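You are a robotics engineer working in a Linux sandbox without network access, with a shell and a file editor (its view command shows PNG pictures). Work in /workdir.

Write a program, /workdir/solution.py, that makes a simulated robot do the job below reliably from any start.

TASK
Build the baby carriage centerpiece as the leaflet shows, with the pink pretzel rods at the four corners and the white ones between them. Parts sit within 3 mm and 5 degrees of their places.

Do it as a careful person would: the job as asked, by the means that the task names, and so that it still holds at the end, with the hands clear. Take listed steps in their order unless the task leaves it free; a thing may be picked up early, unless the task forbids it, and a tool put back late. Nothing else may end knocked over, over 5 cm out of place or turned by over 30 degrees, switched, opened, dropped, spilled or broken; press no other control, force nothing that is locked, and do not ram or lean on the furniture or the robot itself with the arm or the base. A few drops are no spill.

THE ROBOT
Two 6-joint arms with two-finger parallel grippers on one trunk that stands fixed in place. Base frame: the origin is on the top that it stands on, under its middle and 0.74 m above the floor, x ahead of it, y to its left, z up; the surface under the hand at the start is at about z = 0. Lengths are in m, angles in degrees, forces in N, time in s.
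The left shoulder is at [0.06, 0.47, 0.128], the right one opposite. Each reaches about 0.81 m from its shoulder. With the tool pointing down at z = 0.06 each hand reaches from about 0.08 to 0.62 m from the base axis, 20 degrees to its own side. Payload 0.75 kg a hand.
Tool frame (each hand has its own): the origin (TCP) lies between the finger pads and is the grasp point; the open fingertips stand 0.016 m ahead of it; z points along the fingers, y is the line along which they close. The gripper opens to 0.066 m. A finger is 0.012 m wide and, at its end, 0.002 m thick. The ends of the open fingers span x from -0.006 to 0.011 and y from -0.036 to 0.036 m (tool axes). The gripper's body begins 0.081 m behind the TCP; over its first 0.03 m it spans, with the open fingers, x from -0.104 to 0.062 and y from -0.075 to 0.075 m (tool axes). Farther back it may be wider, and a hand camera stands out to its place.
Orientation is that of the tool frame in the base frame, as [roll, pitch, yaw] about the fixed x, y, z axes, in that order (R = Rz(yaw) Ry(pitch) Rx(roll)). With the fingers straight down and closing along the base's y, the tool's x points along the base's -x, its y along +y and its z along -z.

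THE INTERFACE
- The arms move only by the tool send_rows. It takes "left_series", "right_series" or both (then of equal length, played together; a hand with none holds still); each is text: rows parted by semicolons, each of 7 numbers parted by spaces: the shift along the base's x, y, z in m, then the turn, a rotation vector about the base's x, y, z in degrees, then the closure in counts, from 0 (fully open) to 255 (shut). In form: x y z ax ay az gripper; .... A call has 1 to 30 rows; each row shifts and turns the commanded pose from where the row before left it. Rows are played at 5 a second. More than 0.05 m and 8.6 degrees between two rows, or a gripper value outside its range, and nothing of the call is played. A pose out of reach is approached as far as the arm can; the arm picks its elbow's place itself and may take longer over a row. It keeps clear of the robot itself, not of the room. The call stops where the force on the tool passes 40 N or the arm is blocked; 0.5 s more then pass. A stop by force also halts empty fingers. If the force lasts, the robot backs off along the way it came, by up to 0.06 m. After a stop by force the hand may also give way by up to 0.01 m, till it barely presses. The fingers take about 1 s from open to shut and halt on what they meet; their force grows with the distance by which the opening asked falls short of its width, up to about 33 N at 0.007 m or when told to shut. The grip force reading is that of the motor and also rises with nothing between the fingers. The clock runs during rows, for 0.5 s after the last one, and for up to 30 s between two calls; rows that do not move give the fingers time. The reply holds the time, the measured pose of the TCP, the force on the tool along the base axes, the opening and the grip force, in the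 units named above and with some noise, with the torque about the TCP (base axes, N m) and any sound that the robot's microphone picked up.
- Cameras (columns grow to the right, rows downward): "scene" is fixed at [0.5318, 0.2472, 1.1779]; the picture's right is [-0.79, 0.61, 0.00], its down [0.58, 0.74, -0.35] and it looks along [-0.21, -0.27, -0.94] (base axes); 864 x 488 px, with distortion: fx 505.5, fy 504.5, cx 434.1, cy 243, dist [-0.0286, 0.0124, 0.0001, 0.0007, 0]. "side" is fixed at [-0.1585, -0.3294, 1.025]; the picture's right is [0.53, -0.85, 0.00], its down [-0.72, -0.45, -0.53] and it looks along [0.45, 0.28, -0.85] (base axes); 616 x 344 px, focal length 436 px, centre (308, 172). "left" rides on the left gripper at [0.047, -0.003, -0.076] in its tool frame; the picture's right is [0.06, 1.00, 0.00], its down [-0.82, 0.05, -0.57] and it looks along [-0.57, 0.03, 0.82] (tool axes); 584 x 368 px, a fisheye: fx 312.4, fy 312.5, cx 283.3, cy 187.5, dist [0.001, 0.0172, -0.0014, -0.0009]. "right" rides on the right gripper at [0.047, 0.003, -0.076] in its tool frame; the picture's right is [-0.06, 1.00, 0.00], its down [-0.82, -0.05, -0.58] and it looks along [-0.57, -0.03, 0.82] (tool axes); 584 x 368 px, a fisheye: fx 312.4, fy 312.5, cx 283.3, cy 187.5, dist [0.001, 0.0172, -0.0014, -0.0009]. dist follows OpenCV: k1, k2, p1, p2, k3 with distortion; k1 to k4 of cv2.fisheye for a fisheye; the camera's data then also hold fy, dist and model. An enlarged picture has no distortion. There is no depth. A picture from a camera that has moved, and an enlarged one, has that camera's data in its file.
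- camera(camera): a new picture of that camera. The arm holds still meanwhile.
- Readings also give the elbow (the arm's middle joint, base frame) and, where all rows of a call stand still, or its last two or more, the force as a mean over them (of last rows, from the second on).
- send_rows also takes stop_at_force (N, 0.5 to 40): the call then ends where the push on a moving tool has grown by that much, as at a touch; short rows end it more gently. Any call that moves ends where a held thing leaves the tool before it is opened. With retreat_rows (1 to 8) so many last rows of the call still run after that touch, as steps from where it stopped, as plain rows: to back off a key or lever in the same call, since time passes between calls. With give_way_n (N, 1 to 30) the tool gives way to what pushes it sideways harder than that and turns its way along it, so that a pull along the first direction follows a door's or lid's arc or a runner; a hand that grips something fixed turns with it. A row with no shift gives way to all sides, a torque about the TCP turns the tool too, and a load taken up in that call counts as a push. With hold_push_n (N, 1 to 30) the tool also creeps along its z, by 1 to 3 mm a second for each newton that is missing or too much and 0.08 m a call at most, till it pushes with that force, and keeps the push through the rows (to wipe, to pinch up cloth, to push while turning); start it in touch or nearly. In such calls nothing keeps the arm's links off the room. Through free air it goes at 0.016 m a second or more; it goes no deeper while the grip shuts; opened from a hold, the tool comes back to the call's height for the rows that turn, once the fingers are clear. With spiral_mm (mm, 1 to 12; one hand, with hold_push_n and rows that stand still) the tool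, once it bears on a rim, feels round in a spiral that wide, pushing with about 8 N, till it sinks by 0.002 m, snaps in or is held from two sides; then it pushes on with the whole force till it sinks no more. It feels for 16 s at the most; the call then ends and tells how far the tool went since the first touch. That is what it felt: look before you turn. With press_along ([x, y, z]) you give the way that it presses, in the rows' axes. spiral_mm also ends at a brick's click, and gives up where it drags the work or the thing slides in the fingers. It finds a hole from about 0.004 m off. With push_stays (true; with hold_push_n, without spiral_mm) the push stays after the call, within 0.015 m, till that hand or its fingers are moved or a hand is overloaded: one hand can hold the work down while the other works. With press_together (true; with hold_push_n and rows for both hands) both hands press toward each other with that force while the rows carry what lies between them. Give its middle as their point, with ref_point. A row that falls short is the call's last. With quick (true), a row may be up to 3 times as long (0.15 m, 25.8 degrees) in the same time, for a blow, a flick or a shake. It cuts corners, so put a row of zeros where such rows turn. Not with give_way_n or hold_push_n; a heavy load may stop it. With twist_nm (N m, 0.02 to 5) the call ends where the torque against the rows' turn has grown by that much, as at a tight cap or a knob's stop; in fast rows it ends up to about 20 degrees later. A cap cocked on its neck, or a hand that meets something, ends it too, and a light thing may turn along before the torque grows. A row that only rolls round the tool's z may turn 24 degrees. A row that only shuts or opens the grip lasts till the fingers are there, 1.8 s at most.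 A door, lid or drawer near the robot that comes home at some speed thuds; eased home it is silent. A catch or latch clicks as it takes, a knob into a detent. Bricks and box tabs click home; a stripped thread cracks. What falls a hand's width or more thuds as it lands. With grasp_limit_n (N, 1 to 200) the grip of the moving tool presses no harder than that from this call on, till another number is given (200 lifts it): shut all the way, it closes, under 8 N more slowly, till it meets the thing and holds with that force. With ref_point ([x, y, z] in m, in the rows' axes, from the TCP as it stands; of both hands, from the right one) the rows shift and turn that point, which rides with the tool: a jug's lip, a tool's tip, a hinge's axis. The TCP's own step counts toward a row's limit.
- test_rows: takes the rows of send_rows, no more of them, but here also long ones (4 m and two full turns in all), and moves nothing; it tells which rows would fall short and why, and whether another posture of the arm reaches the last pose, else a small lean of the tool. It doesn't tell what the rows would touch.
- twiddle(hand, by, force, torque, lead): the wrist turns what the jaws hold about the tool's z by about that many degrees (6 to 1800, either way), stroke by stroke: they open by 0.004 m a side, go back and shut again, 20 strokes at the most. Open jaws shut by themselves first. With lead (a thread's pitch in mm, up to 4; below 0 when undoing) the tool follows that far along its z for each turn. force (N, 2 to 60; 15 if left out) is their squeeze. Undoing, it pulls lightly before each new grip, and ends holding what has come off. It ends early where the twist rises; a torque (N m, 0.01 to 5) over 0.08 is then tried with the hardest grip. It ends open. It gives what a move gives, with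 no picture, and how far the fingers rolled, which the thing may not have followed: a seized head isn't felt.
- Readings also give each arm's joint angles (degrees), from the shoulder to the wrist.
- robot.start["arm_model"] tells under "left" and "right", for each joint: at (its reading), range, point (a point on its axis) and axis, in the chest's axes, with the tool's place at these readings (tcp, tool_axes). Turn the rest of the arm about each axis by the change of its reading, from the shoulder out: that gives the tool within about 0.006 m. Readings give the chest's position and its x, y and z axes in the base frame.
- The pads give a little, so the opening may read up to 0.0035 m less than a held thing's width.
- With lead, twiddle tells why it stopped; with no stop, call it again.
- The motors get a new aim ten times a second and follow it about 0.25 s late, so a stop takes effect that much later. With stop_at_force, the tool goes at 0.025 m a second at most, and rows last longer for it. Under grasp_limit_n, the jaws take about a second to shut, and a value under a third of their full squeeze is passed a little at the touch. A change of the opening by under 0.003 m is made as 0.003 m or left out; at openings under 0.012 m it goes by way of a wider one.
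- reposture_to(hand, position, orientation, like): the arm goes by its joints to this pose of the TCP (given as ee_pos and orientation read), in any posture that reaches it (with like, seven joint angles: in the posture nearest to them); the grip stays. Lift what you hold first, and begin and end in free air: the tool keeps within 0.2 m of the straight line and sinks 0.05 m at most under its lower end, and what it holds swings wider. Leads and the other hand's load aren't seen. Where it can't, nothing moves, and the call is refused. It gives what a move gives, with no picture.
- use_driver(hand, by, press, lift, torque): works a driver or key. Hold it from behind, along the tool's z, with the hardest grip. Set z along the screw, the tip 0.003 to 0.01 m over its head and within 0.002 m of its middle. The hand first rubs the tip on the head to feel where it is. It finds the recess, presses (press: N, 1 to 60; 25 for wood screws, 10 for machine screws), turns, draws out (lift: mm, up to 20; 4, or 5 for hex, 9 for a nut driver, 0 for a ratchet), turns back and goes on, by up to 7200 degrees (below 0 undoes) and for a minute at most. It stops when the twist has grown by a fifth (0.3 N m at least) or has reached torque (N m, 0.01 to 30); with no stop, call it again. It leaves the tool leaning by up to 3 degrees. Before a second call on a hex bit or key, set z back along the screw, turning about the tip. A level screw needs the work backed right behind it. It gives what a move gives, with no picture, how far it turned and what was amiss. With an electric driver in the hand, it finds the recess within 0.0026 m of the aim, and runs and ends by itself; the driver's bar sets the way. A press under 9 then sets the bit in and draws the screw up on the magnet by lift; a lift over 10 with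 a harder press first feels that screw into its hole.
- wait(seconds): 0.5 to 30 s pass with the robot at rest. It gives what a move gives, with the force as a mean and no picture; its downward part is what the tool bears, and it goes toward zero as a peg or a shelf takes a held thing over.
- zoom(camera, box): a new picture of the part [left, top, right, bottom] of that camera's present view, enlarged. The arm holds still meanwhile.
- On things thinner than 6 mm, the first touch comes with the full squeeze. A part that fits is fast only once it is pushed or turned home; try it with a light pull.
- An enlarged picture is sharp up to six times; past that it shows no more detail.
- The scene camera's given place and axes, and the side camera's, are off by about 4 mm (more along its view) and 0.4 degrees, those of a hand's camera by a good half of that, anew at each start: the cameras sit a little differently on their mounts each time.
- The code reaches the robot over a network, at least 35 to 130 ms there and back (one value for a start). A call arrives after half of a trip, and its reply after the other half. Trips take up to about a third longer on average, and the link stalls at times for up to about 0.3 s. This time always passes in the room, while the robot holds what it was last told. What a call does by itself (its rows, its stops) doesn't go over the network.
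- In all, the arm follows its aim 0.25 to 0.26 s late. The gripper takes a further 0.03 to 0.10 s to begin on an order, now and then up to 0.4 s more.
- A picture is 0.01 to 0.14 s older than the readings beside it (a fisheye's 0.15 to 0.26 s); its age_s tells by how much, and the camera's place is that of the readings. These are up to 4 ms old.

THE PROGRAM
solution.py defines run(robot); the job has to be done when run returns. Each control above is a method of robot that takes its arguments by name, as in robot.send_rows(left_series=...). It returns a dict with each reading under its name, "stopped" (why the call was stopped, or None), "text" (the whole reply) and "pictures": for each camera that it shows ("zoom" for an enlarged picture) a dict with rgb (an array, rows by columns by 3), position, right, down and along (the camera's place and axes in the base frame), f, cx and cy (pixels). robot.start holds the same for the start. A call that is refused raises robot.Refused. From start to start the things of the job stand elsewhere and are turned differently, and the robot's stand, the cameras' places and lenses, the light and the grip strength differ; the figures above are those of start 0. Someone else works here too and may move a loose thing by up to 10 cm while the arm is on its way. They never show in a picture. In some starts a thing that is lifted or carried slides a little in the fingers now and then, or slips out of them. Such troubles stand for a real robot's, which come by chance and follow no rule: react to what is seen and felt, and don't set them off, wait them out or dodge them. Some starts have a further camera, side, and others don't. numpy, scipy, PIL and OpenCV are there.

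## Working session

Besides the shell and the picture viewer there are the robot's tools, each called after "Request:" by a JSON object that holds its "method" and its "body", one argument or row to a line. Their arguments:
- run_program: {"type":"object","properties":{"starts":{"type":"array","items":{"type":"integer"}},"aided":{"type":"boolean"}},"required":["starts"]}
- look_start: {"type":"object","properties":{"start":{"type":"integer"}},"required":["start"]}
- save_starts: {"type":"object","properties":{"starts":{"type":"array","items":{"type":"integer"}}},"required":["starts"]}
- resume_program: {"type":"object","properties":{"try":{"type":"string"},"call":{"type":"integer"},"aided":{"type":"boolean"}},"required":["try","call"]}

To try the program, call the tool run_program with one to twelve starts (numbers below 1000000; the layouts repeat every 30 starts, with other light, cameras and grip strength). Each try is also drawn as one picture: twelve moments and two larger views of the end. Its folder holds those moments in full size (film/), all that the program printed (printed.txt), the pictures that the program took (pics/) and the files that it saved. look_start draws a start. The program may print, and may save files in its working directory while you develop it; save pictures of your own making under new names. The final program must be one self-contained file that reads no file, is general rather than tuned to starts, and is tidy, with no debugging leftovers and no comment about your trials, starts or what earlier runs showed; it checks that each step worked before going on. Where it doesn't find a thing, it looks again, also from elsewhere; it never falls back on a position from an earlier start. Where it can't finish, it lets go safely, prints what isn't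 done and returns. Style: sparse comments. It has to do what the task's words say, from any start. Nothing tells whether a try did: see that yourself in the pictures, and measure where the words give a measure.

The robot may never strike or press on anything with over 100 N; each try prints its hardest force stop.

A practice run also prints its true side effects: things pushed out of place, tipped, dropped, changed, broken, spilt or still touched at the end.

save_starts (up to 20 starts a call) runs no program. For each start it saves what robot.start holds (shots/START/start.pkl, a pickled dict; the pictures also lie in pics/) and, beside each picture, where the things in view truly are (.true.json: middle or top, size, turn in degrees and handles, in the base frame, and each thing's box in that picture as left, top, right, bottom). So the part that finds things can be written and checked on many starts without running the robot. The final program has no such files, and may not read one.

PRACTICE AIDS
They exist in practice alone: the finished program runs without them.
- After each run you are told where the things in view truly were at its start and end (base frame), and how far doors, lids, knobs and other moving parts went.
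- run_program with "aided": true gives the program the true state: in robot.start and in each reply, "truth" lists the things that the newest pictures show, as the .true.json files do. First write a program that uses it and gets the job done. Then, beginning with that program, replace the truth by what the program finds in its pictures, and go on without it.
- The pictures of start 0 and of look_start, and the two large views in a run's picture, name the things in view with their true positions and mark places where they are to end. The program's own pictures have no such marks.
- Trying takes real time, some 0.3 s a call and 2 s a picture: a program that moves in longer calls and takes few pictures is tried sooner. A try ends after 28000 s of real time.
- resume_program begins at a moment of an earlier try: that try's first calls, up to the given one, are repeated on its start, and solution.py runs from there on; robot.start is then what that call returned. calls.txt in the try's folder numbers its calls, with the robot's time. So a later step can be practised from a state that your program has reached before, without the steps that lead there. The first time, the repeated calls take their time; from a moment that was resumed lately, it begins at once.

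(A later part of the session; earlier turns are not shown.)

```bash
cd /workdir && cat src/h_world.py
```

```text
# ---------------------------------------------------------------- looking

ON_TABLE = spread(8, 8, 0.1, 0.03, 0.03, 5)
PER_PICTURE = spread(1.5, 1.5, 1.5, 0.01, 0.01, 0.01)
PARKED = np.array([0, -50, 115, 0, 105, 0]) * DEG


class World:
    """The robot, the things around it and what is known of their poses."""

    def __init__(self, robot):
        self.robot, self.belief, self.things, self.templates = robot, Belief(), [], {}
        self.arms = {side: Arm(robot, self.belief, side) for side in SHOULDER}
        self.cameras = {side: arm.camera for side, arm in self.arms.items()}
        self.lenses = {name: View(pic) for name, pic in robot.start['pictures'].items()}
        self.fixed = [name for name in ('scene', 'side') if name in self.lenses]
        for name in self.fixed:
            stand = Frame(self.belief, None, self.lenses[name].T, spread(4, 4, 7, 0.4, 0.4, 0.4))
            self.cameras[name] = Frame(self.belief, stand, np.eye(4), PER_PICTURE)
        self.kitchen = self.add(UNSEEN_KITCHEN, None, np.eye(4), spread(0, 40, 0, 0, 0, 0))

    def other(self, arm):
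        return next(a for a in self.arms.values() if a is not arm)

    def add(self, kind, parent, local, cov):
        self.things.append(Thing(self.belief, kind, parent, local, cov))
        return self.things[-1]

    def all_of(self, *kinds):
        return [t for t in self.things if t.kind in kinds]

    def masks(self, arm, q=None):
        frames = chain(arm.side, arm.joints if q is None else q)
        links = Shape()
        for a, b, r in ((1, 2, 0.06), (2, 4, 0.042)):
            links.tube(frames[a][:3, 3], frames[b][:3, 3], r, ROBOT, weight=0)
        return [(hand_mask(arm.width), frames[-1]), (links, np.eye(4))]

    def scenery(self, but=()):
        return ([(t.kind.shape, t.T) for t in self.things if t not in but]
                + [m for arm in self.arms.values() for m in self.masks(arm)])

    def hand(self, arm, width=None):
        balls = hand_balls(arm.width if width is None else width)
        return np.r_[balls, carried(arm.held.kind, arm.held.local)] if arm.held else balls

    def room(self, arm, but=(), alone=False):
        other = self.other(arm)
        balls = arm_balls(other.side, other.joints, self.hand(other)) + (0, 0, 0, 0.02)
        return Room([(t.kind, t.T) for t in self.things if t not in but and t is not arm.held], None if alone else balls)

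    def try_travel(self, arm, goal):
        """Takes an arm to a posture if there is a free way; returns whether there was."""
        router, path = Router(arm.side, self.hand(arm), self.room(arm)), []
        corners = router.route(arm.joints, goal)
        if corners is None:
            return False
        for a, b in zip(corners, corners[1:]):
            tight = min(router.free(a), router.free(b)) < 0.018
            line = joint_line(arm.side, a, b, 0.025 if tight else 0.04 if arm.held else 0.05)
            path += line[:-1] + [0.3 * line[-2 % len(line)] + 0.7 * b, b]
        if arm.follow(path):
            raise Failed(f'the {arm.side} arm was stopped on its way')
        return True

    def travel(self, arm, goal):
        if not self.try_travel(arm, goal):
            self.park(self.other(arm))
            if not self.try_travel(arm, goal):
                raise Failed(f'there is no free way for the {arm.side} arm')

    def park(self, arm):
        return np.abs(arm.joints - PARKED).max() < 6 * DEG or self.try_travel(arm, PARKED + arm.offset * (0, 0, 0, 1, 1, 1))

    def park_both(self):
        return all([self.park(arm) for arm in 2 * list(self.arms.values())][2:])

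    def in_sight(self, name, things):
        """The points on some things' edges that a camera should see now; None if there are hardly any."""
        lens = self.lenses[name]
        lens.T = self.cameras[name].T
        points = np.concatenate([apply(t.T, Edges(t.kind.shape, t.T, lens, self.scenery([t]), 6).P) for t in things])
        return points if len(points) > 5 else None

    def picture(self, name, points=None, margin=0.0):
        """A whole picture, or one enlarged to the given points."""
        lens, camera = self.lenses[name], self.cameras[name]
        if name in self.fixed:
            # What the hands have measured never quite agrees with a far camera.
            camera.reset(camera.parent, np.eye(4), PER_PICTURE)
        lens.T = camera.T
        if points is None:
            reply = self.robot.camera(camera=name)
            view = View(reply['pictures'][name])
        else:
            uv = np.clip(lens.pixels(points), 0, lens.size)
            middle = (uv.min(0) + uv.max(0)) / 2
            size = np.ptp(uv, axis=0) + 2 * margin * lens.f / np.linalg.norm(points.mean(0) - lens.T[:3, 3])
            shape = np.ones(2) if name in self.arms else lens.size / lens.size[0]
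            size = shape * np.clip((size / shape).max(), lens.size[0] / 6, (lens.size / shape).min())
            corner = np.clip(middle - size / 2, 0, lens.size - size)
            reply = self.robot.zoom(camera=name, box=np.r_[corner, corner + size].astype(int).tolist())
            view = View(reply['pictures']['zoom'])
        for side, arm in self.arms.items():
            if side == name:
                arm.note(ik(name, view.T @ inv(arm.mount), arm.q))
            elif side + '_ee_pos' in reply:
                arm.read(reply)
        view.name, view.T = name, camera.T
        return view

    def model(self, thing, with_load):
        """A thing's shape, with or without what stands on it, and all that may hide it."""
        load = [t for t in self.things if t is not thing and t.rides_on(thing)] if with_load else []
        shape = Shape().add(thing.kind.shape) if load else thing.kind.shape
        for t in load:
            shape.add(t.kind.shape, inv(thing.T) @ t.T, 0.6)
        return shape, self.scenery([thing] + load)

    def see(self, view, thing, with_load=False, least=0.45):
        """Fits a thing near where it is believed to be and takes the result in; None if it is hardly in view, else its support."""
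        camera, (shape, others) = self.cameras[view.name], self.model(thing, with_load)
        view.T, T = camera.T, thing.T
        cov = 2 * self.belief.doubt(camera, thing) + spread(0.3, 0.3, 0.3, 0.15, 0.15, 0.15)
        e = Edges(shape, T, view, others, step=12)
        if len(e.P) < 4:
            return None
        blur = e.blur(cov)
        starts = [T] + [S for _, S in (shift_search(shape, T, view, min(blur * 1.2, 150), others, 3) if blur > 12 else [])]
        reach = min(blur, max(12, blur * 0.4)) * np.median(e.depth) / view.f
        fit = max((Fit(shape, start, [view], cov, others, reach, T) for start in starts), key=lambda f: f.support * f.count ** 0.2)
        trace('fit', view, thing, fit, shape, others, blur)
        if fit.count >= 10 and fit.support >= least:
            self.belief.observe(camera, thing, fit.info, fit.pull)
            return fit.support
        return 0.0 if fit.count >= 40 else None

    def rethink(self, views, thing, with_load=False, guesses=None, within=1.5 * MM):
        """Searches all the views together for a thing that may have moved unnoticed; returns whether it had."""
        (shape, others), T, play = self.model(thing, with_load), thing.T, thing.play()
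        starts = [(S, within) for S in guesses or ()]
        draws = np.random.default_rng(0).multivariate_normal(np.zeros(6), play, 10)
        for view in views:
            view.T = self.cameras[view.name].T
            e = Edges(shape, T, view, others, step=12)
            if len(e.P) > 8 and not guesses:
                pixels = np.clip(e.blur(play) * 0.6, 12, 100)
                found = cheapest([(-score, S) for d in np.r_[[np.zeros(6)], draws, -draws]
                                  for score, S in shift_search(shape, T @ twist(d), view, pixels, others)], 3)
                starts += [(S, reach) for _, S in found for reach in mm(2, 5)[:len(views)]]
        cov = 2 * self.belief.doubt(self.cameras[views[0].name], thing) + spread(0.3, 0.3, 0.3, 0.15, 0.15, 0.15)
        here = Fit(shape, T, views, cov, others, 1 * MM)
        fits = [Fit(shape, S, views, cov + play, others, reach, S if guesses else T) for S, reach in starts]
        best = max([f for f in fits if f.count > max(0.6 * here.count, 30)], key=lambda f: f.support, default=here)
        trace('rethink', thing.kind.name, len(views), here.support, best.support, untwist(inv(T) @ best.T) / np.r_[[MM] * 3, [DEG] * 3])
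        if best.support < max(0.52, here.support + (0.1 if len(views) > 1 else 0.18)):
            return False
        trace('JUMPED')
        thing.local = thing.local @ inv(T) @ best.T
        thing.loosen(0.1 * play)
        return any([self.see(view, thing, with_load) for view in views])

    def slipped(self, views, thing):
        """Searches for a held thing that has slid and swung between the pads; returns whether it had."""
        pad = thing.parent.T @ pose(PAD)
        down = unit(pad[2, :3] * (-1, 0, -1))
        guesses = [pad @ turn(EY, swung * DEG) @ pose(slid * MM * down) @ inv(pad) @ thing.T
                   for slid in range(0, 40, 9) for swung in range(-36, 37, 12)]
        return any(self.rethink([view], thing, guesses=guesses, within=5 * MM) for view in views[::-1])

    def find(self, view, thing, with_load=False, least=0.45):
        """Like see, but searches more widely where the fit is poor."""
        support = self.see(view, thing, with_load, least)
        return 1.0 if support is not None and support < 0.6 and self.rethink([view], thing, with_load) else support

    def calibrate_mount(self, arm):
        view = self.lenses[arm.side]
        view.T = arm.camera.T
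        shape, cov = finger_outline(arm.width), 2 * self.belief.doubt(arm.camera, arm)
        fit = max((Fit(shape, T, [view], cov, (), 3 * MM, arm.T) for _, T in shift_search(shape, arm.T, view, 24, (), 4)),
                  key=lambda f: f.support)
        if fit.support > 0.4:
            self.belief.observe(arm.camera, arm, fit.info, fit.pull)

    def whole(self, kind):
        """A thing's shape with all that stands on it."""
        shape = Shape().add(kind.shape)
        known = self.all_of(kind) if kind in (CHASSIS, *STOCK) else []
        for base in known:
            for t in self.things:
                if t is not base and t.rides_on(base):
                    shape.add(t.kind.shape, inv(base.T) @ t.T)
        for part, T in () if known else STOCK.get(kind, ()):
            shape.add(part.shape, T)
        return shape

    def candidates(self, kind, shape, ground, rests, but):
        """Vacant places where a picture suggests such a thing, the likeliest first; none where it would be all but hidden."""
        def vacant(T, rest):
            middle = apply(T, kind.middle)
            foot = np.r_[middle[:2], 0.01 if kind.at_rest(rest) else middle[2], 0]
            return room.clearance(foot[None], table=False) > -0.009 and all(np.linalg.norm(middle - m) > 0.02 for m in middles)

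        def share(T):
            shown, whole = (len(Edges(shape, T, lens, hiding, 2).P) for hiding in (self.scenery(but), ()))
            return shown / (whole + 10)

        lens, known = self.lenses[ground.view.name], [t for t in self.things if t not in but and t is not self.kitchen]
        room, middles = Room([(t.kind, t.T) for t in known if not t.parent]), [apply(t.T, t.kind.middle) for t in known]
        lens.T = self.cameras[ground.view.name].T
        found = [(score, lens.T @ inv(ground.eye) @ T @ rest, rest) for rest in rests
                 for score, T in ground.search(Template(Shape().add(shape, rest)), 12)]
        found = [(T, rest, share(T)) for _, T, rest in sorted(found, key=lambda c: -c[0]) if vacant(T, rest)]
        return [c for c in found if c[2] > 0.25]

    @staticmethod
    def fit_loosely(kind, shape, T, rest, view, others):
        """The best fit of a thing that lies roughly at a pose; a middling one is started afresh from round about."""
        lean = 0.6 if kind.at_rest(rest) else 6
        cov = moved_cov(spread(4, 4, 5, lean, lean, 4), pose(kind.middle, rest[:3, :3].T) if lean > 1 else inv(rest))
        fits = [Fit(shape, Fit(shape, T, [view], cov, others, 5 * MM).T, [view], cov, others, 2.5 * MM)]
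        if 0.28 < fits[0].support < 0.7:
            middle = pose(apply(T, kind.middle))
            pixels = 0.008 * view.f / gap(view.T, middle)[0]
            turned = [middle @ turn(EZ, a * DEG) @ inv(middle) @ T for a in range(-12, 13, 4)]
            starts = cheapest([(-score, S) for R in turned for score, S in shift_search(shape, R, view, pixels, others)], 2)
            fits += [Fit(shape, S, [view], cov, others, 2 * MM) for _, S in starts]
        return max(fits, key=lambda f: f.support)

    def locate(self, kind, ground, rests, but=(), was=None):
        """Searches for a kind of thing on the table and checks the likely places in enlarged pictures."""
        shape, others, best = self.whole(kind), self.scenery(but), (0.0, None)
        likely = self.candidates(kind, shape, ground, rests, but)
        for _ in range(4):
            if not likely or best[0] > 0.75:
                break
            view = self.picture(ground.view.name, apply(likely[0][0], shape.corners()), 0.025)
            here = [np.linalg.norm(apply(c[0], kind.middle) - apply(likely[0][0], kind.middle)) < 0.04 for c in likely]
            guesses = [c for c, near in zip(likely, here) if near][:4]
            if kind is HOOD:
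                # In glare it looks the same on its open face as on its floor, which is the likelier.
                guesses += [(T @ HOOD_SWAP, other, share) for T, rest, share in guesses if kind.at_rest(rest)
                            for other in kind.rests if other is not rest]
            for T, rest, share in guesses:
                fit = self.fit_loosely(kind, shape, T, rest, view, others)
                trace('locate', view, kind, fit, shape, others, share)
                doubts = 0.4 * max(0.55 - share, 0) + (0 if was is None else 0.02 * gap(was, fit.T)[1])
                merit = fit.support - doubts - 0.18 * (kind is HOOD and T[2, 2] < 0.5)
                if fit.count > 40 and merit > best[0]:
                    best = merit, (fit, rest, view)
            likely = [c for c, near in zip(likely, here) if not near]
        return best

    def settle_on_table(self, thing, fit, rest, view):
        """Takes in a fresh fit of a thing, and that it lies on the table."""
        thing.rest, thing.seat, thing.home = rest, None, False
        thing.reset(None, fit.T, np.eye(6) * 0.02 ** 2)
        self.belief.observe(self.cameras[view.name], thing, fit.info, np.zeros(6))
        level = thing.T @ inv(rest)
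        miss = untwist(inv(thing.T) @ flat(level[0, 3], level[1, 3], yaw_of(level)) @ rest)
        loose = 0.1 if thing.steady else 2.0 if thing.kind.at_rest(rest) else 8.0
        info = np.linalg.inv(moved_cov(spread(1e3, 1e3, loose, loose, loose, 1e3), inv(rest)))
< truncated lines 265-309 >
...points) for t in targets])

        targets = targets or [thing]
        shown = {name: len(points) for name in self.cameras if standing and (points := self.in_sight(name, targets)) is not None}
        for name in sorted(shown, key=lambda n: -shown[n]):
            yield self.picture(name, outline(), 0.035)
        middle = (outline().min(0) + outline().max(0)) / 2
        keys, used = (middle + outline()[::len(outline()) // 6]) / 2, []
        for arm in 2 * sorted(self.arms.values(), key=lambda a: np.linalg.norm(SHOULDER[a.side] - middle)):
            scenery = [(t.kind.shape, t.T) for t in self.things if t not in targets] + self.masks(self.other(arm))
            if not arm.held and self.go_look(arm, keys, (0.2, 0.26, 0.32), 45, None, scenery,
                                             lambda out: 6 * sum(max(out @ u - 0.7, 0) for u in used)):
                used.append(unit(arm.camera.T[:3, 3] - middle))
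                yield self.picture(arm.side, outline(), 0.035)

    def confirm(self, thing):
        thing.loosen(thing.play())
        return any(self.see(view, thing.root, True) and self.see(view, thing, least=0.53) for view in self.glances(thing))

    def redness(self, view, rod):
        view.T = self.cameras[view.name].T
        eye = view.T[:3, 3]
        spots = apply(rod.T, np.random.default_rng(0).uniform((-3, -3, 55), (3, 3, 125), (400, 3)) * MM)
        rays, uv = unit(spots - eye), view.pixels(spots)
        bare = cast_all(self.scenery([rod]), eye, rays)[0] > np.linalg.norm(spots - eye, axis=1)
        rgb = sample(view.rgb, uv)[bare & view.inside(uv)] + 8.0
        rgb = rgb[rgb.max(1) < 258]
        return np.median(np.log(rgb[:, 0] / rgb[:, 1])) if len(rgb) > 50 else np.nan

    def sort_rods(self):
        """Tells the four pink rods from the four white ones by how they compare within each picture."""
        rods, rack, votes = self.all_of(WHITE_ROD), self.all_of(ROD_RACK)[0], np.zeros(8)
        for view in self.glances(rack, targets=rods):
            if not self.find(view, rack, True):
                continue
            red = np.array([self.redness(view, rod) for rod in rods])
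            trace('redness', view.name, red)
            if np.isfinite(red).sum() > 4:
                low, high = np.nanmin(red), np.nanmax(red)
                votes += np.nan_to_num((red - (low + high) / 2) / max(high - low, 0.2))
            if np.ptp(np.sort(votes)[3:5]) > 1:
                break
        trace('votes', votes)
        if np.ptp(np.sort(votes)[3:5]) < 0.4:
            raise Missing(rack)
        for k in np.argsort(votes)[4:]:
            rods[k].kind = PINK_ROD

    def survey_kitchen(self, view):
        """Measures how the table, and with it the wall and the counter, stand to the robot."""
        (shape, others), camera = self.model(self.kitchen, False), self.cameras[view.name]
        view.T = camera.T
        fits = [Fit(shape, shift(y=y), [view], spread(0.1, 5, 7, 0.4, 0.4, 0.4), others, 8 * MM) for y in np.arange(-0.035, 0.07, 0.01)]
        best = max(fits, key=lambda f: f.support * f.count ** 0.2)
        trace('kitchen', view.name, best.T[1, 3] / MM, best.support, best.count, np.array([f.support for f in fits]))
        if best.support > 0.65 and best.count > 40:
            self.kitchen.kind, self.kitchen.local = KITCHEN, shift(y=best.T[1, 3])
            self.belief.observe(camera, self.kitchen, np.diag([0, (4 * MM) ** -2, 0, 0, 0, 0]), np.zeros(6))

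    def survey(self):
        missing = [LEAFLET, CHASSIS, PANEL_RACK, ROD_RACK, DECK, HOOD, HANDLE]
        for count, ground in enumerate(self.outlooks((0, -0.62), (0.78, 0.55))):
            for kind in list(missing):
                support, found = self.locate(kind, ground, kind.rests)
                trace('survey', ground.view.name, kind.name, round(support, 2))
                if support < (0.55 if count + 1 < len(self.fixed) else 0.47):
                    continue
                thing = self.add(kind, None, found[0].T, ON_TABLE)
                for part, T in STOCK.get(kind, ()):
                    self.add(part, thing, T, spread(0.6, 0.6, 0.3, 2, 2, 1))
                self.settle_on_table(thing, *found)
                missing.remove(kind)
            if self.kitchen.kind is UNSEEN_KITCHEN and ground.view.name in self.fixed:
                self.survey_kitchen(ground.view)
            if not missing:
                return
        raise Failed('not found: ' + ', '.join(kind.name for kind in missing))

    def perches(self, thing):
        """Poses in which a thing that fell may have come to lie: leaning on something, or on top of it."""
        kind = thing.kind
        leaning = [turn(axis, a * DEG) @ kind.rests[0] for axis in (EX, -EX, EY, -EY)[:1 if kind is WHEEL else 4] for a in (15, 32, 50, 70, 88)]
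        tops = {round(t.T[2, 3] + t.kind.boxes[0, 2, 1], 3) for t in self.all_of(CHASSIS, DECK, *STOCK) if gap(t.T, thing.T)[0] < 0.25}
        return ([shift(z=-Shape().add(kind.shape, R).corners()[:, 2].min()) @ R for R in leaning]
                + [shift(z=z) @ kind.rests[0] for z in tops])

    def refind(self, thing):
        """Finds a thing that was moved on the table, or fell."""
        load, was, kind = [t for t in self.things if t.rides_on(thing)], thing.T, thing.kind
        middle, bulky, best = apply(was, kind.middle)[:2], kind in (CHASSIS, *STOCK), (0.47, None)
        patches = [(np.maximum(middle - reach, (-0.1, -0.62)), np.minimum(middle + reach, (0.75, 0.62)))
                   for reach in ((0.16, 0.34) if thing.setbacks < 3 else (0.34, 1.0)[thing.setbacks % 2:])]
        for ground in (ground for patch in patches for ground in self.outlooks(*patch)):
            sightings = [best, self.locate(kind, ground, kind.rests, load, was)]
            if sightings[1][0] < 0.6 and not bulky:
                sightings.append(self.locate(kind, ground, self.perches(thing), load))
            best = max(sightings, key=lambda sighting: sighting[0])
            trace('refind', ground.view.name, kind.name, np.array([s[0] for s in sightings]))
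            if best[0] > (0.47 if bulky else 0.6):
                break
        if not best[1]:
            raise Failed(f'the {kind.name} cannot be found')
        self.settle_on_table(thing, *best[1])
        trace('moved by', untwist(inv(was) @ thing.T) / np.r_[[MM] * 3, [DEG] * 3])

    def census(self):
        """Checks with the fixed cameras that nothing on the table was moved."""
        for thing in [t for t in self.things if not t.parent and t.kind not in FIXTURES]:
            views = (self.picture(name, apply(thing.T, self.whole(thing.kind).corners()), 0.02)
                     for name in self.fixed if self.in_sight(name, [thing]) is not None)
            seen = []
            if not any(seen.append(self.find(view, thing, True)) or seen[-1] for view in views) and 0 in seen:
                trace('census', thing.kind.name, seen)
                raise Missing(thing)
```

```bash
cd /workdir && grep -n "def hand_balls" -A32 src/*.py | head -70; grep -n "BODY" src/*.py | head; cat tmp/t99.py; cat tmp/clear.py; cat sub.py
```

```text
src/c_parts.py:310:def hand_balls(width):
src/c_parts.py-311-    """Balls (x, y, z, radius) that cover the fingers, and after them the gripper's body."""
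src/c_parts.py-312-    balls = []
src/c_parts.py-313-    for z, x0, x1, y, r in mm((14, 0, 8, 1.2, 1.5), (9, -1.5, 8, 2.6, 2.3), (2, -3, 8.5, 4.6, 3.6), (-7, -4.5, 8.5, 7, 5.3),
src/c_parts.py-314-                              (-18, -6.5, 8.5, 10, 7.5), (-32, -10, 11, 14, 10), (-48, -15, 17, 18, 13), (-65, -15, 17, 20, 14)):
src/c_parts.py-315-        balls += [(x, b * (width / 2 + y), z, r) for x in np.linspace(x0, x1, 3) for b in SIDES]
src/c_parts.py-316-    return np.r_[balls, BODY]
src/c_parts.py:263:BODY_STEPS = [(LONG_PANEL, [Seat(CHASSIS, pose(mm(0, b * 39, 45)), 55) for b in SIDES]),
src/c_parts.py:306:BODY = mm(*[(x, y, -104, 27) for x in (-17, 4) for y in (-54, -27, 0, 27, 54)], (50, 0, -80, 17), (42, 0, -104, 22),
src/c_parts.py:316:    return np.r_[balls, BODY]
src/i_job.py:672:        stages = BODY_STEPS, [DECK_STEP], [WHEEL_STEPS[left]], [WHEEL_STEPS[-left], *TOP_STEPS]
from restore import *
run='029_start24';L=load(run);w=restore(run,620,L)
h=w.all_of(HANDLE)[0];p=w.plan(w.picks([h]),TOP_STEPS[1][1]);print(p.cost,p.arm.side,p.grasp.width)
T=p.base.T@p.placed@p.grasp.T;print(show(T))
room=Room([(t.kind,t.T) for t in w.things if t is not h])
for b in np.arange(0,.051,.01):
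    balls=arm_balls('right',ik('right',T@shift(z=-b)),hand_balls(OPEN));c=[room.clearance(x[None]) for x in balls];k=np.argmin(c)
    print(round(b,2),round(min(c)/MM,1),k,(hand_balls(OPEN)[k]/MM).round())
f=[e[2] for e in L if e[0]=='fit' and e[1]==661][-1];a=f['arms']['right'];print(show(fk('right',a[0]+a[1])))
"""clearance of each move to one kind of thing: RUN kind n0 n1"""
from state import *
run,kind,n0,n1=sys.argv[1],sys.argv[2],int(sys.argv[3]),int(sys.argv[4]);L=load(run)
last={};f=None
for e in L:
    if e[0]=='fit': f=e[2]
    if e[0]=='call' and e[2] in('send_rows','reposture_to'):
        r=e[4]
        if e[2]=='send_rows' and n0<=e[1]<=n1:
            s='left' if 'left_series' in e[3] else 'right';T=read_pose(last[s],s);q=read_joints(last[s],s);off=f['arms'][s][1]
            room=Room([(KINDS[nm],ortho(X)) for nm,X in f['things'] if nm==kind]);room.half[:len(FURNITURE)]=0;room.centre[:len(FURNITURE)]=9;c=[]
            for row in e[3][s+'_series'].split(';'):
                v=np.array(row.split(),float);G=pose(T[:3,3]+v[:3],rot(v[3:6]*DEG)@T[:3,:3])
                for t in(.33,.67,1):
                    q2=ik(s,blend(T,G,t),q);q=q if q2 is None else q2
                    c.append(room.clearance(arm_balls(s,q+off,hand_balls(r[s+'_gripper_width'])),.2,False))
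                T=G
            print(e[1],s,len(c)//3,'min %.0f at row %d'%(min(c)/MM,np.argmin(c)//3),r[s+'_ee_pos'],r[s+'_wrist_force'])
        for s in('left','right'):
            if s+'_ee_pos' in r: last[s]=r
def sub(f,a,b):
    f='/workdir/src/'+f+'.py' if '/' not in f else f
    s=open(f).read();assert s.count(a)==1,(f,a[:60],s.count(a));open(f,'w').write(s.replace(a,b))
def cut(f,a,b,new):
    """replace from the start of a up to the start of b (None = end of file)"""
    f='/workdir/src/'+f+'.py' if '/' not in f else f
    s=open(f).read();assert s.count(a)==1,(f,a[:60],s.count(a));i=s.index(a);j=len(s) if b is None else s.index(b,i+1)
    open(f,'w').write(s[:i]+new+s[j:])
```

```bash
cd /workdir && sed -n 1,316p src/c_parts.py
```

```text
# ---------------------------------------------------------------- the parts

def mm(*values):
    return np.array(values, float) * MM


SIDES = (1, -1)
QUADRANTS = [(a, b) for a in SIDES for b in SIDES]
UPRIGHT = turn(EX, np.pi / 2)
PAD, EYE = mm(3, 0, 8), mm(47, 0, -76)
OPEN = 0.0659


class Kind:
    """A kind of thing: its looks, collision boxes (mm), grasps, symmetries, poses at rest and the grip that it bears (N).

    Spare grasps are for when it lies or stands in an awkward way.
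    """

    def __init__(self, name, shape, boxes, grasps=(), turns=(), rests=(np.eye(4),), spin=None, tips=((0, 0, 0),),
                 squeeze=200, spare=(), grid=0.02):
        self.name, self.shape, self.grasps, self.rests, self.spin = name, shape, list(grasps), rests, spin
        self.tips, self.squeeze, self.spare = mm(*tips), squeeze, list(spare)
        self.turns = [np.eye(4), *turns]
        self.boxes = np.sort(np.array(boxes, float).reshape(-1, 3, 2), 2) * MM
        grids = [np.meshgrid(*[np.linspace(a, b, int((b - a) / grid) + 2) for a, b in box]) for box in self.boxes]
        self.points = np.concatenate([np.stack(g, -1).reshape(-1, 3) for g in grids])
        self.middle = (self.points.min(0) + self.points.max(0)) / 2
        self.from_above = sorted((g for g in self.grasps + self.spare if (rests[0] @ g.T)[2, 2] < -0.5
                                  and abs((rests[0] @ g.T)[2, 1]) < 0.1), key=lambda g: g.cost)[:24]

    def at_rest(self, T):
        return any(T is rest for rest in self.rests)


class Grasp:
    """A tool pose in a part's frame, the width that the fingers meet and how much it is disliked."""

    def __init__(self, T, width, cost, play=0.015):
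        self.T, self.width, self.cost = T, width, cost
        self.opening = min(width + play, OPEN)


def pinches(point, closing, along, width, tilts, cost=0.0, best=0, depth=8, play=15):
    """Grasps that close along one axis, the tool leaning about it; the tips go depth mm beyond the point."""
    return [Grasp(tool_pose(mm(*point), rot(np.multiply(closing, t * DEG)) @ along, np.multiply(closing, s))
                  @ pose(-mm(3.5, 0, 16 - depth)), width * MM, cost + ((abs(t) - best) / 45) ** 2, play * MM)
            for t in tilts for s in SIDES]


def leanings(*angles):
    return sorted({s * a for a in angles for s in SIDES})


def around(axis, step):
    return [turn(axis, a * DEG) for a in range(step, 360, step)]


def peg(shape, foot, tip, r, chamfer):
    foot, tip = mm(*foot), mm(*tip)
    neck = tip - unit(tip - foot) * chamfer * MM
    shape.tube(foot, neck, r * MM, DOWEL).tube(neck, tip, r * MM, DOWEL, rings=(0, 1), r_end=(r - chamfer) * MM)


def slotted_block(shape, x, low, top):
    shape.box(mm(x - 11, x + 11), mm(-9, 9), mm(low, top), DOWEL)
    shape.box(mm(x - 4.5, x + 4.5), mm(-2.5, 2.5), mm(top - 0.1, top + 0.02), DARK)


def chassis_kind():
    s = Shape().box(mm(-95, 95), mm(-48, 48), mm(37, 45), WOOD).box(mm(-82, 82), mm(-40, 40), mm(0, 37), WOOD)
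    boxes, grasps = [(-95, 95, -48, 48, 37, 45), (-82, 82, -40, 40, 0, 37)], []
    post = mm((77, 30), (83.5, 30), (83.5, 35), (88.5, 35), (88.5, 30), (95, 30), (95, 48), (77, 48), (77, 41.5),
              (82, 41.5), (82, 36.5), (77, 36.5))
    for a, b in QUADRANTS:
        for x0, x1, y0, y1 in mm((77, 95, 41.5, 48), (82, 95, 36.5, 41.5), (77, 95, 35, 36.5), (77, 83.5, 30, 35),
                                 (88.5, 95, 30, 35)):
            s.box((a * x0, a * x1), (b * y0, b * y1), mm(45, 100), WOOD, weight=0)
        for u, v in zip(post * (a, b), np.roll(post * (a, b), -1, 0)):
            s.lines += [(np.r_[u, 0.1], np.r_[v, 0.1], 1), (np.r_[u, 0.045], np.r_[u, 0.1], 1)]
        peg(s, (a * 89, b * 42, 100), (a * 89, b * 42, 112), 3.5, 1.3)
        s.tube(mm(a * 56, b * 40, 30), mm(a * 56, b * 50, 30), 0.009, DOWEL)
        peg(s, (a * 56, b * 50, 30), (a * 56, b * 72, 30), 4, 1.1)
        boxes += [(a * 77, a * 95, b * 30, b * 48, 45, 100), (a * 85.5, a * 92.5, b * 38.5, b * 45.5, 100, 112),
                  (a * 52, a * 60, b * 40, b * 72, 26, 34)]
        for closing in (EX, EY):
            grasps += pinches((a * 86, b * 39, 91), closing, -EZ, 18, leanings(0, 20, 40), depth=14)
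    return Kind('chassis', s, boxes, grasps, around(EZ, 180))


ROD_HOLES = [(x, y) for x in (-18, 20, 58) for y in (-34, 0, 34) if (x, y) != (20, 0)]


def deck_kind():
    s = Shape().box(mm(-100, 100), mm(-52, 52), mm(0, 26), WHITE)
    for a, b in QUADRANTS:
        s.hole(mm(a * 89, b * 42, 26), EZ, 0.004)
    for b in SIDES:
        s.hole(mm(89, b * 20, 26), EZ, 0.00375)
    for x, y in ROD_HOLES:
        s.hole(mm(x, y, 26), EZ, 0.0065)
    for x in (-80, -52):
        peg(s, (x, 0, 26), (x, 0, 37.5), 4, 1.2)
    slotted_block(s, 20, 26, 52)
    grasps = (pinches((20, 0, 43), EX, -EZ, 22, leanings(0, 15, 30, 45), depth=12)
              + pinches((20, 0, 43), EY, -EZ, 18, leanings(0, 15, 30, 45), cost=0.6, depth=12))
    return Kind('deck', s, [(-100, 100, -52, 52, 0, 26), (9, 31, -9, 9, 26, 52), (-84, -48, -4, 4, 26, 38)], grasps,
                tips=[(a * 89, b * 42, 0) for a, b in QUADRANTS])


def panel_kind(name, half):
    s = Shape().box(mm(-half, half), mm(-2.1, 2.1), mm(0, 54), PINK)
    grasps = pinches((0, 0, 46), EY, -EZ, 4, leanings(0, 15, 30, 45), depth=16)
    return Kind(name, s, [(-half, half, -2, 2, 0, 54)], grasps, around(EZ, 180),
                [shift(z=0.002) @ UPRIGHT], tips=[(a * half, 0, 0) for a in SIDES])


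def wheel_kind():
    s = Shape().tube(mm(0, -5, 0), mm(0, 5, 0), 0.028, TEAL, rings=(0.5, 0.5))
    for b in SIDES:
        s.tube(mm(0, b * 5, 0), mm(0, b * 5.96, 0), 0.028, TEAL, rings=(0, 1), r_end=0.0272)
        s.tube(mm(0, b * 5, 0), mm(0, b * 5.98, 0), 0.022, COATING, rings=(0, 1))
        s.tube(mm(0, b * 5, 0), mm(0, b * 6, 0), 0.01, DOWEL, rings=(0, 1))
        s.hole(mm(0, b * 6, 0), EY, 0.0055, 0.7)
    spins = [np.eye(4)] + around(EY, 30)
    grasps = [g for S in spins for g in pinches((0, 0, 0), S[:3, 0], -S[:3, 2], 56, leanings(35, 45, 55), best=42, depth=6)]
    spare = [g for S in spins for g in pinches((0, 0, 0), S[:3, 0], -S[:3, 2], 56, leanings(58, 75), cost=1, best=58, depth=2)]
    return Kind('wheel', s, [(-28, 28, -6, 6, -15, 15), (-15, 15, -6, 6, -28, 28), (-23, 23, -6, 6, -23, 23)],
                grasps, spins[1:] + [turn(EZ, np.pi) @ S for S in spins], [shift(z=0.006) @ UPRIGHT], EY, spare=spare)


def hood_kind():
    s = Shape()

    def arc(r, a):
        return np.c_[0.03 - r * np.sin(a), r * np.cos(a)]

    for y in (mm(-28.7, -24.9), mm(24.9, 28.7)):
        s.prism(np.r_[mm((30, 0)), arc(0.0599, np.linspace(0, np.pi / 2, 9))], *y, PINK, UPRIGHT, creases=False)
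        s.lines += [(mm(30, v, 0), mm(30, v, 60), 1) for v in y / MM]
    a = np.linspace(0, 82, 6) * DEG
    for i in range(5):
        s.prism(np.r_[arc(0.06, a[i:i + 2]), arc(0.056, a[i:i + 2][::-1])], -0.0249, 0.0249, PINK if i % 2 else WHITE, UPRIGHT)
    s.box(mm(-30, 30), mm(-24.9, 24.9), mm(0, 8.1), PINK).hole(mm(16, 0, 8.1), EZ, 0.005)
    grasps = pinches((7, 0, 26), EY, -EZ, 58, leanings(0, 15, 30, 45))
    spare = [g for point, depth in (((7, 0, 26), 8), ((14, 0, 44), 6), ((-12, 0, 16), 6))
             for g in pinches(point, EY, -EZ, 58, leanings(0, 15, 30, 45, 60, 75, 90), cost=1, depth=depth)]
    return Kind('hood', s, [(-30, 30, -29, 29, 0, 35), (-18, 30, -29, 29, 35, 60)], grasps, tips=[(-12, 0, 0), (16, 0, 0)],
                rests=[np.eye(4), shift(z=0.03) @ turn(EY, np.pi / 2)], spare=spare)


def handle_kind():
    grip = np.array([22.3, 0, 70.5])
    s = Shape().tube(mm(*grip) - mm(0, 26.7, 0), mm(*grip) + mm(0, 26.7, 0), 0.008, TEAL)
    for y in (-20, 20):
        s.tube(mm(0, y, 0), mm(0, y, 1.2), 0.00225, DOWEL, rings=(1, 0), r_end=0.00345)
        s.tube(mm(0, y, 1.2), mm(0, y, 42.2), 0.00345, DOWEL, rings=(0, 0))
        s.tube(mm(0, y, 42.2), mm(grip[0], y, grip[2]), 0.00345, DOWEL, rings=(0, 0))
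    grasps = pinches(grip, EY, -EZ, 54, leanings(0, 15, 28, 40, 52, 68) + [-85, -100], depth=4)
    for R in (rot(EY * -a * DEG) for a in (45, 68, 93, 115)):
        grasps += pinches(grip, R[:, 0], -R[:, 2], 16, leanings(0, 20, 40), cost=3, depth=3)
    for y in (-20, 20):
        grasps += pinches((0, y, 36), EY, -EZ, 7, (-40, -54, -68, -85, -100), cost=2, depth=5)
    spare, knee = [], np.array([0, 0, 42.2])
    for point, axis in (((0, 0, 22), EZ), ((0, 0, 35), EZ), (0.65 * knee + 0.35 * grip, unit(grip - knee))):
        for y, roll in ((y, roll) for y in (-20, 20) for roll in leanings(0, 12, 24, 36, 48)):
            closing = rot(axis * roll * DEG) @ EY
            spare += pinches(np.add(point, (0, y, 0)), closing, np.cross(closing, axis), 7, leanings(0, 12, 24, 36, 48, 60),
                             cost=3 + (roll / 45) ** 2, depth=4, play=10)
    boxes = [(-4, 4, b * 16, b * 24, 0, 46) for b in SIDES] + [(0, 20, b * 16, b * 24, 44, 64) for b in SIDES]
    # It lies on its grip and its feet, or the feet are propped up on something.
    rests = [shift(z=0.008 - apply(R, mm(*grip))[2]) @ R for R in (turn(EY, a * DEG) for a in (68.5, 92))]
    return Kind('handle', s, boxes + [(15, 30, -27, 27, 63, 78)], grasps, rests=rests, tips=[(0, -20, 0), (0, 20, 0)], spare=spare)


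def rod_kind(name, paint):
    r, low, top = 0.0074, 0.0483, 0.1232
    s = Shape().tube(mm(0, 0, 0), (0, 0, low), 0.0056, CRUST, rings=(1, 0)).tube((0, 0, low), (0, 0, top), r, COATING, rings=(0, 0))
    for z, a, coat, ring in ((low, np.linspace(0, -0.71, 3), COATING, 3), (top, np.linspace(0, 1.45, 5), paint, 1)):
        for u, v in zip(a, a[1:]):
            s.tube((0, 0, z + r * np.sin(u)), (0, 0, z + r * np.sin(v)), r * np.cos(u), coat, rings=(0, ring), r_end=r * np.cos(v))
    closings = [(np.cos(a), np.sin(a), 0) for a in np.arange(0, 180, 15) * DEG]
    grasps = [g for c in closings for g in pinches((0, 0, 118), c, -EZ, 15, leanings(0, 15, 30, 45), best=8, depth=10)]
    spare = [g for c in closings for g in pinches((0, 0, 116), c, -EZ, 15, leanings(52, 64, 77, 90), 2, best=50, depth=3, play=9)]
    for g in grasps:
        end_on = unit(apply(g.T, EYE))[2] > np.cos(10 * DEG)
        g.cost = 3 * g.cost + 1.5 * end_on
    return Kind(name, s, [(-7.2, 7.2, -7.2, 7.2, 0, 131)], grasps, around(EZ, 15), [shift(z=r) @ turn(EY, np.pi / 2)], EZ,
                squeeze=5, spare=spare)


def sign_kind():
    s = Shape().box(mm(-4, 4), mm(-2, 2), mm(0, 125), WOOD)
    t = np.linspace(0, np.pi, 21)
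    half = np.c_[16 * np.sin(t) ** 3, 13 * np.cos(t) - 5 * np.cos(2 * t) - 2 * np.cos(3 * t) - np.cos(4 * t)]
    half = half * 0.0018125 + (0, 0.1484)
    for a in SIDES:
        rim = half * (a, 1)
        for piece in (rim[2:15], np.r_[rim[[2, 14, 16]], [(0, rim[16, 1]), (0, rim[2, 1])]], rim[[16, 18, 2]]):
            piece = piece[ConvexHull(piece).vertices]
            s.prism(piece, -0.0035, 0.0035, PINK, UPRIGHT, weight=0)
        s.lines += [((u[0], y, u[1]), (v[0], y, v[1]), 1) for u, v in zip(rim[2:18], rim[3:]) for y in (-0.0035, 0.0035)]
    grasps = pinches((0, 0, 142), EY, -EZ, 7, leanings(0, 15, 30, 45, 60, 75), best=20, depth=4)
    return Kind('sign', s, [(-4, 4, -2, 2, 0, 125), (-29, 29, -3.5, 3.5, 125, 170)], grasps, around(EZ, 180),
                [shift(z=0.002) @ turn(EX, 89.3 * DEG)], squeeze=10,
                spare=pinches((0, 0, 156), EX, -EZ, 58, leanings(62, 75, 90), best=50, depth=0))


def rod_rack_kind():
    s = Shape().box(mm(-56, 116), mm(-122.5, 29.5), mm(0, 26), BOARD)
    slotted_block(s, 0, 26, 52)
    for y in (22, -18):
        s.hole(mm(70.5, y, 26), EZ, 0.00375)
    return Kind('rod rack', s, [(-56, 116, -122.5, 29.5, 0, 26), (-11, 11, -9, 9, 26, 52)])


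def leaflet_kind():
    s = Shape().prism(mm((0, 0), (148, 0), (148, 257)), -0.21, 0.21, WHITE, UPRIGHT)
    return Kind('leaflet', s, [(x, 152, -212, 212, -20, (x + 20) * 1.74) for x in range(-2, 130, 16)])


def kitchen_kind(counter, wall):
    """The counter to the right and the wall to the left, given where each may begin (mm)."""
    s = Shape().box(mm(330, 900), mm(-1100, -573), mm(146, 182), COATING, weight=0)
    s.box(mm(-100, 750), mm(-598, 598), mm(-30, 0), BOARD, weight=0)
    s.lines += [(mm(x, y, z), mm(720, y, z), 1) for x, y, z in ((-50, -598, 0), (-50, 598, 0), (330, -573, 182), (330, -573, 146))]
    return Kind('kitchen', s, [(210, 1200, -900, counter, 0, 190), (190, 1200, -900, counter - 35, 0, 225), (-600, 1200, wall, 900, 0, 1500)],
                grid=1)


CHASSIS, DECK, WHEEL, HOOD, HANDLE, SIGN = chassis_kind(), deck_kind(), wheel_kind(), hood_kind(), handle_kind(), sign_kind()
LONG_PANEL, END_PANEL = panel_kind('long panel', 81.5), panel_kind('end panel', 34.5)
WHITE_ROD, PINK_ROD = rod_kind('white rod', WHITE), rod_kind('pink rod', PINK)
ROD_RACK, LEAFLET = rod_rack_kind(), leaflet_kind()
HOOD_SWAP = shift(x=0.03) @ turn(unit((-1, 0, 1)), np.pi) @ shift(x=-0.03)
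HEART = mm(0, 0, 155)
CAGES = [pinches(HEART / MM, closing, -EZ, width, leanings(0, 15, 30, 45, 60), best=15, depth=depth)
         for closing, width, depth in ((EX, 58, 2), (EY, 7, 9))]
KITCHEN, UNSEEN_KITCHEN = kitchen_kind(-570, 592), kitchen_kind(-515, 572)
FIXTURES = LEAFLET, KITCHEN, UNSEEN_KITCHEN
PANEL_RACK = Kind('panel rack', Shape().box(mm(-100, 100), mm(-193, 50.5), mm(0, 19.5), BOARD), [(-100, 100, -193, 51, 0, 20)])

STOCK = {
    PANEL_RACK: [(LONG_PANEL, pose(mm(0, y, 8))) for y in (-26, 26)] + [(END_PANEL, pose(mm(x, -78, 8))) for x in (-50, 50)]
    + [(WHEEL, pose(mm(x, y, 35.3))) for y in (-173, -128) for x in (-45, 45)],
    ROD_RACK: [(SIGN, pose(mm(0, 0, 28)))] + [(WHITE_ROD, pose(mm(x, y, 8))) for y in (-54.5, -98.5) for x in (-30, 10, 50, 90)],
}


class Seat:
    """A part's place on the chassis or the deck: how far it slides in, from how far out it has to come (mm), and which way."""

    def __init__(self, base, T, stroke, headroom=0, way=EZ):
        self.base, self.T, self.stroke, self.headroom, self.way = base, T, stroke * MM, headroom * MM, way


def rod_seats(corner):
    return [Seat(DECK, pose(mm(x, y, 6)), 20, 60) for x, y in ROD_HOLES if (x != 20 and y != 0) == corner]


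BODY_STEPS = [(LONG_PANEL, [Seat(CHASSIS, pose(mm(0, b * 39, 45)), 55) for b in SIDES]),
              (END_PANEL, [Seat(CHASSIS, flat(a * 0.086, 0, np.pi / 2, 0.045), 55) for a in SIDES])]
DECK_STEP = DECK, [Seat(CHASSIS, pose(mm(0, 0, 100)), 12)]
WHEEL_STEPS = {b: (WHEEL, [Seat(CHASSIS, pose(mm(a * 56, b * 56, 30)), 22, way=b * EY) for a in SIDES]) for b in SIDES}
TOP_STEPS = [(HOOD, [Seat(DECK, pose(mm(-68, 0, 26)), 11.5, 46)]),
             (HANDLE, [Seat(DECK, pose(mm(89, 0, 5)), 21)]),
             (WHITE_ROD, rod_seats(False)),
             (PINK_ROD, rod_seats(True)),
             (SIGN, [Seat(DECK, pose(mm(20, 0, 26)), 26, 105)])]


# ---------------------------------------------------------------- the robot's body

def finger_ring(b, width, z, pad=0.0):
    s = (0.0155 - z) / 0.041
    x0, x1, y0, y1 = mm(-1.1, 8.9, -0.1, 1.3) + s * mm(-14.8, 7.9, 4.1, 18.9) + pad * np.array([-1, 1, -0.3, 1])
    return np.array([(x, b * (width / 2 + y), z + pad) for x, y in ((x0, y0), (x1, y0), (x1, y1), (x0, y1))])


def finger_outline(width):
    s = Shape()
    for b in SIDES:
        tip, root = finger_ring(b, width, 0.0155), finger_ring(b, width, -0.0255)
        s.frustum(tip, root, FINGER, 0)
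        s.lines += [(tip[0], tip[1], 1), (tip[1], tip[2], 1), (tip[0], root[0], 1), (tip[2], root[2], 1)]
    return s


def hand_mask(width):
    """The gripper as something that hides the view."""
    s = Shape()
    for b in SIDES:
        middle = finger_ring(b, width, -0.0255, 0.0008)
        y0, y1 = b * (width / 2 + 0.007), b * (width / 2 + 0.034)
        s.frustum(finger_ring(b, width, 0.0155, 0.0008), middle, ROBOT, 0)
        s.frustum(middle, np.array([(-0.03, y0, -0.062), (0.031, y0, -0.062), (0.031, y1, -0.062), (-0.03, y1, -0.062)]), ROBOT, 0)
        s.box(mm(-24, 24), (y0, y1), mm(-85, -62), ROBOT, weight=0)
    s.box(mm(-42, 27), mm(-77, 77), mm(-132, -80), ROBOT, weight=0)
    s.box(mm(-106, -40), mm(-23, 23), mm(-150, -78), ROBOT, weight=0)
    s.box(mm(25, 64), mm(-14, 14), mm(-125, -84), ROBOT, weight=0)
    return s.tube(mm(0, 0, -225), mm(0, 0, -130), 0.042, ROBOT, weight=0)


BODY = mm(*[(x, y, -104, 27) for x in (-17, 4) for y in (-54, -27, 0, 27, 54)], (50, 0, -80, 17), (42, 0, -104, 22),
          (-55, 0, -122, 28), (-78, 0, -103, 31), (-72, 0, -130, 28), (0, 0, -145, 42), (0, 0, -175, 42), (0, 0, -205, 45))


def hand_balls(width):
    """Balls (x, y, z, radius) that cover the fingers, and after them the gripper's body."""
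    balls = []
    for z, x0, x1, y, r in mm((14, 0, 8, 1.2, 1.5), (9, -1.5, 8, 2.6, 2.3), (2, -3, 8.5, 4.6, 3.6), (-7, -4.5, 8.5, 7, 5.3),
                              (-18, -6.5, 8.5, 10, 7.5), (-32, -10, 11, 14, 10), (-48, -15, 17, 18, 13), (-65, -15, 17, 20, 14)):
        balls += [(x, b * (width / 2 + y), z, r) for x in np.linspace(x0, x1, 3) for b in SIDES]
    return np.r_[balls, BODY]
```

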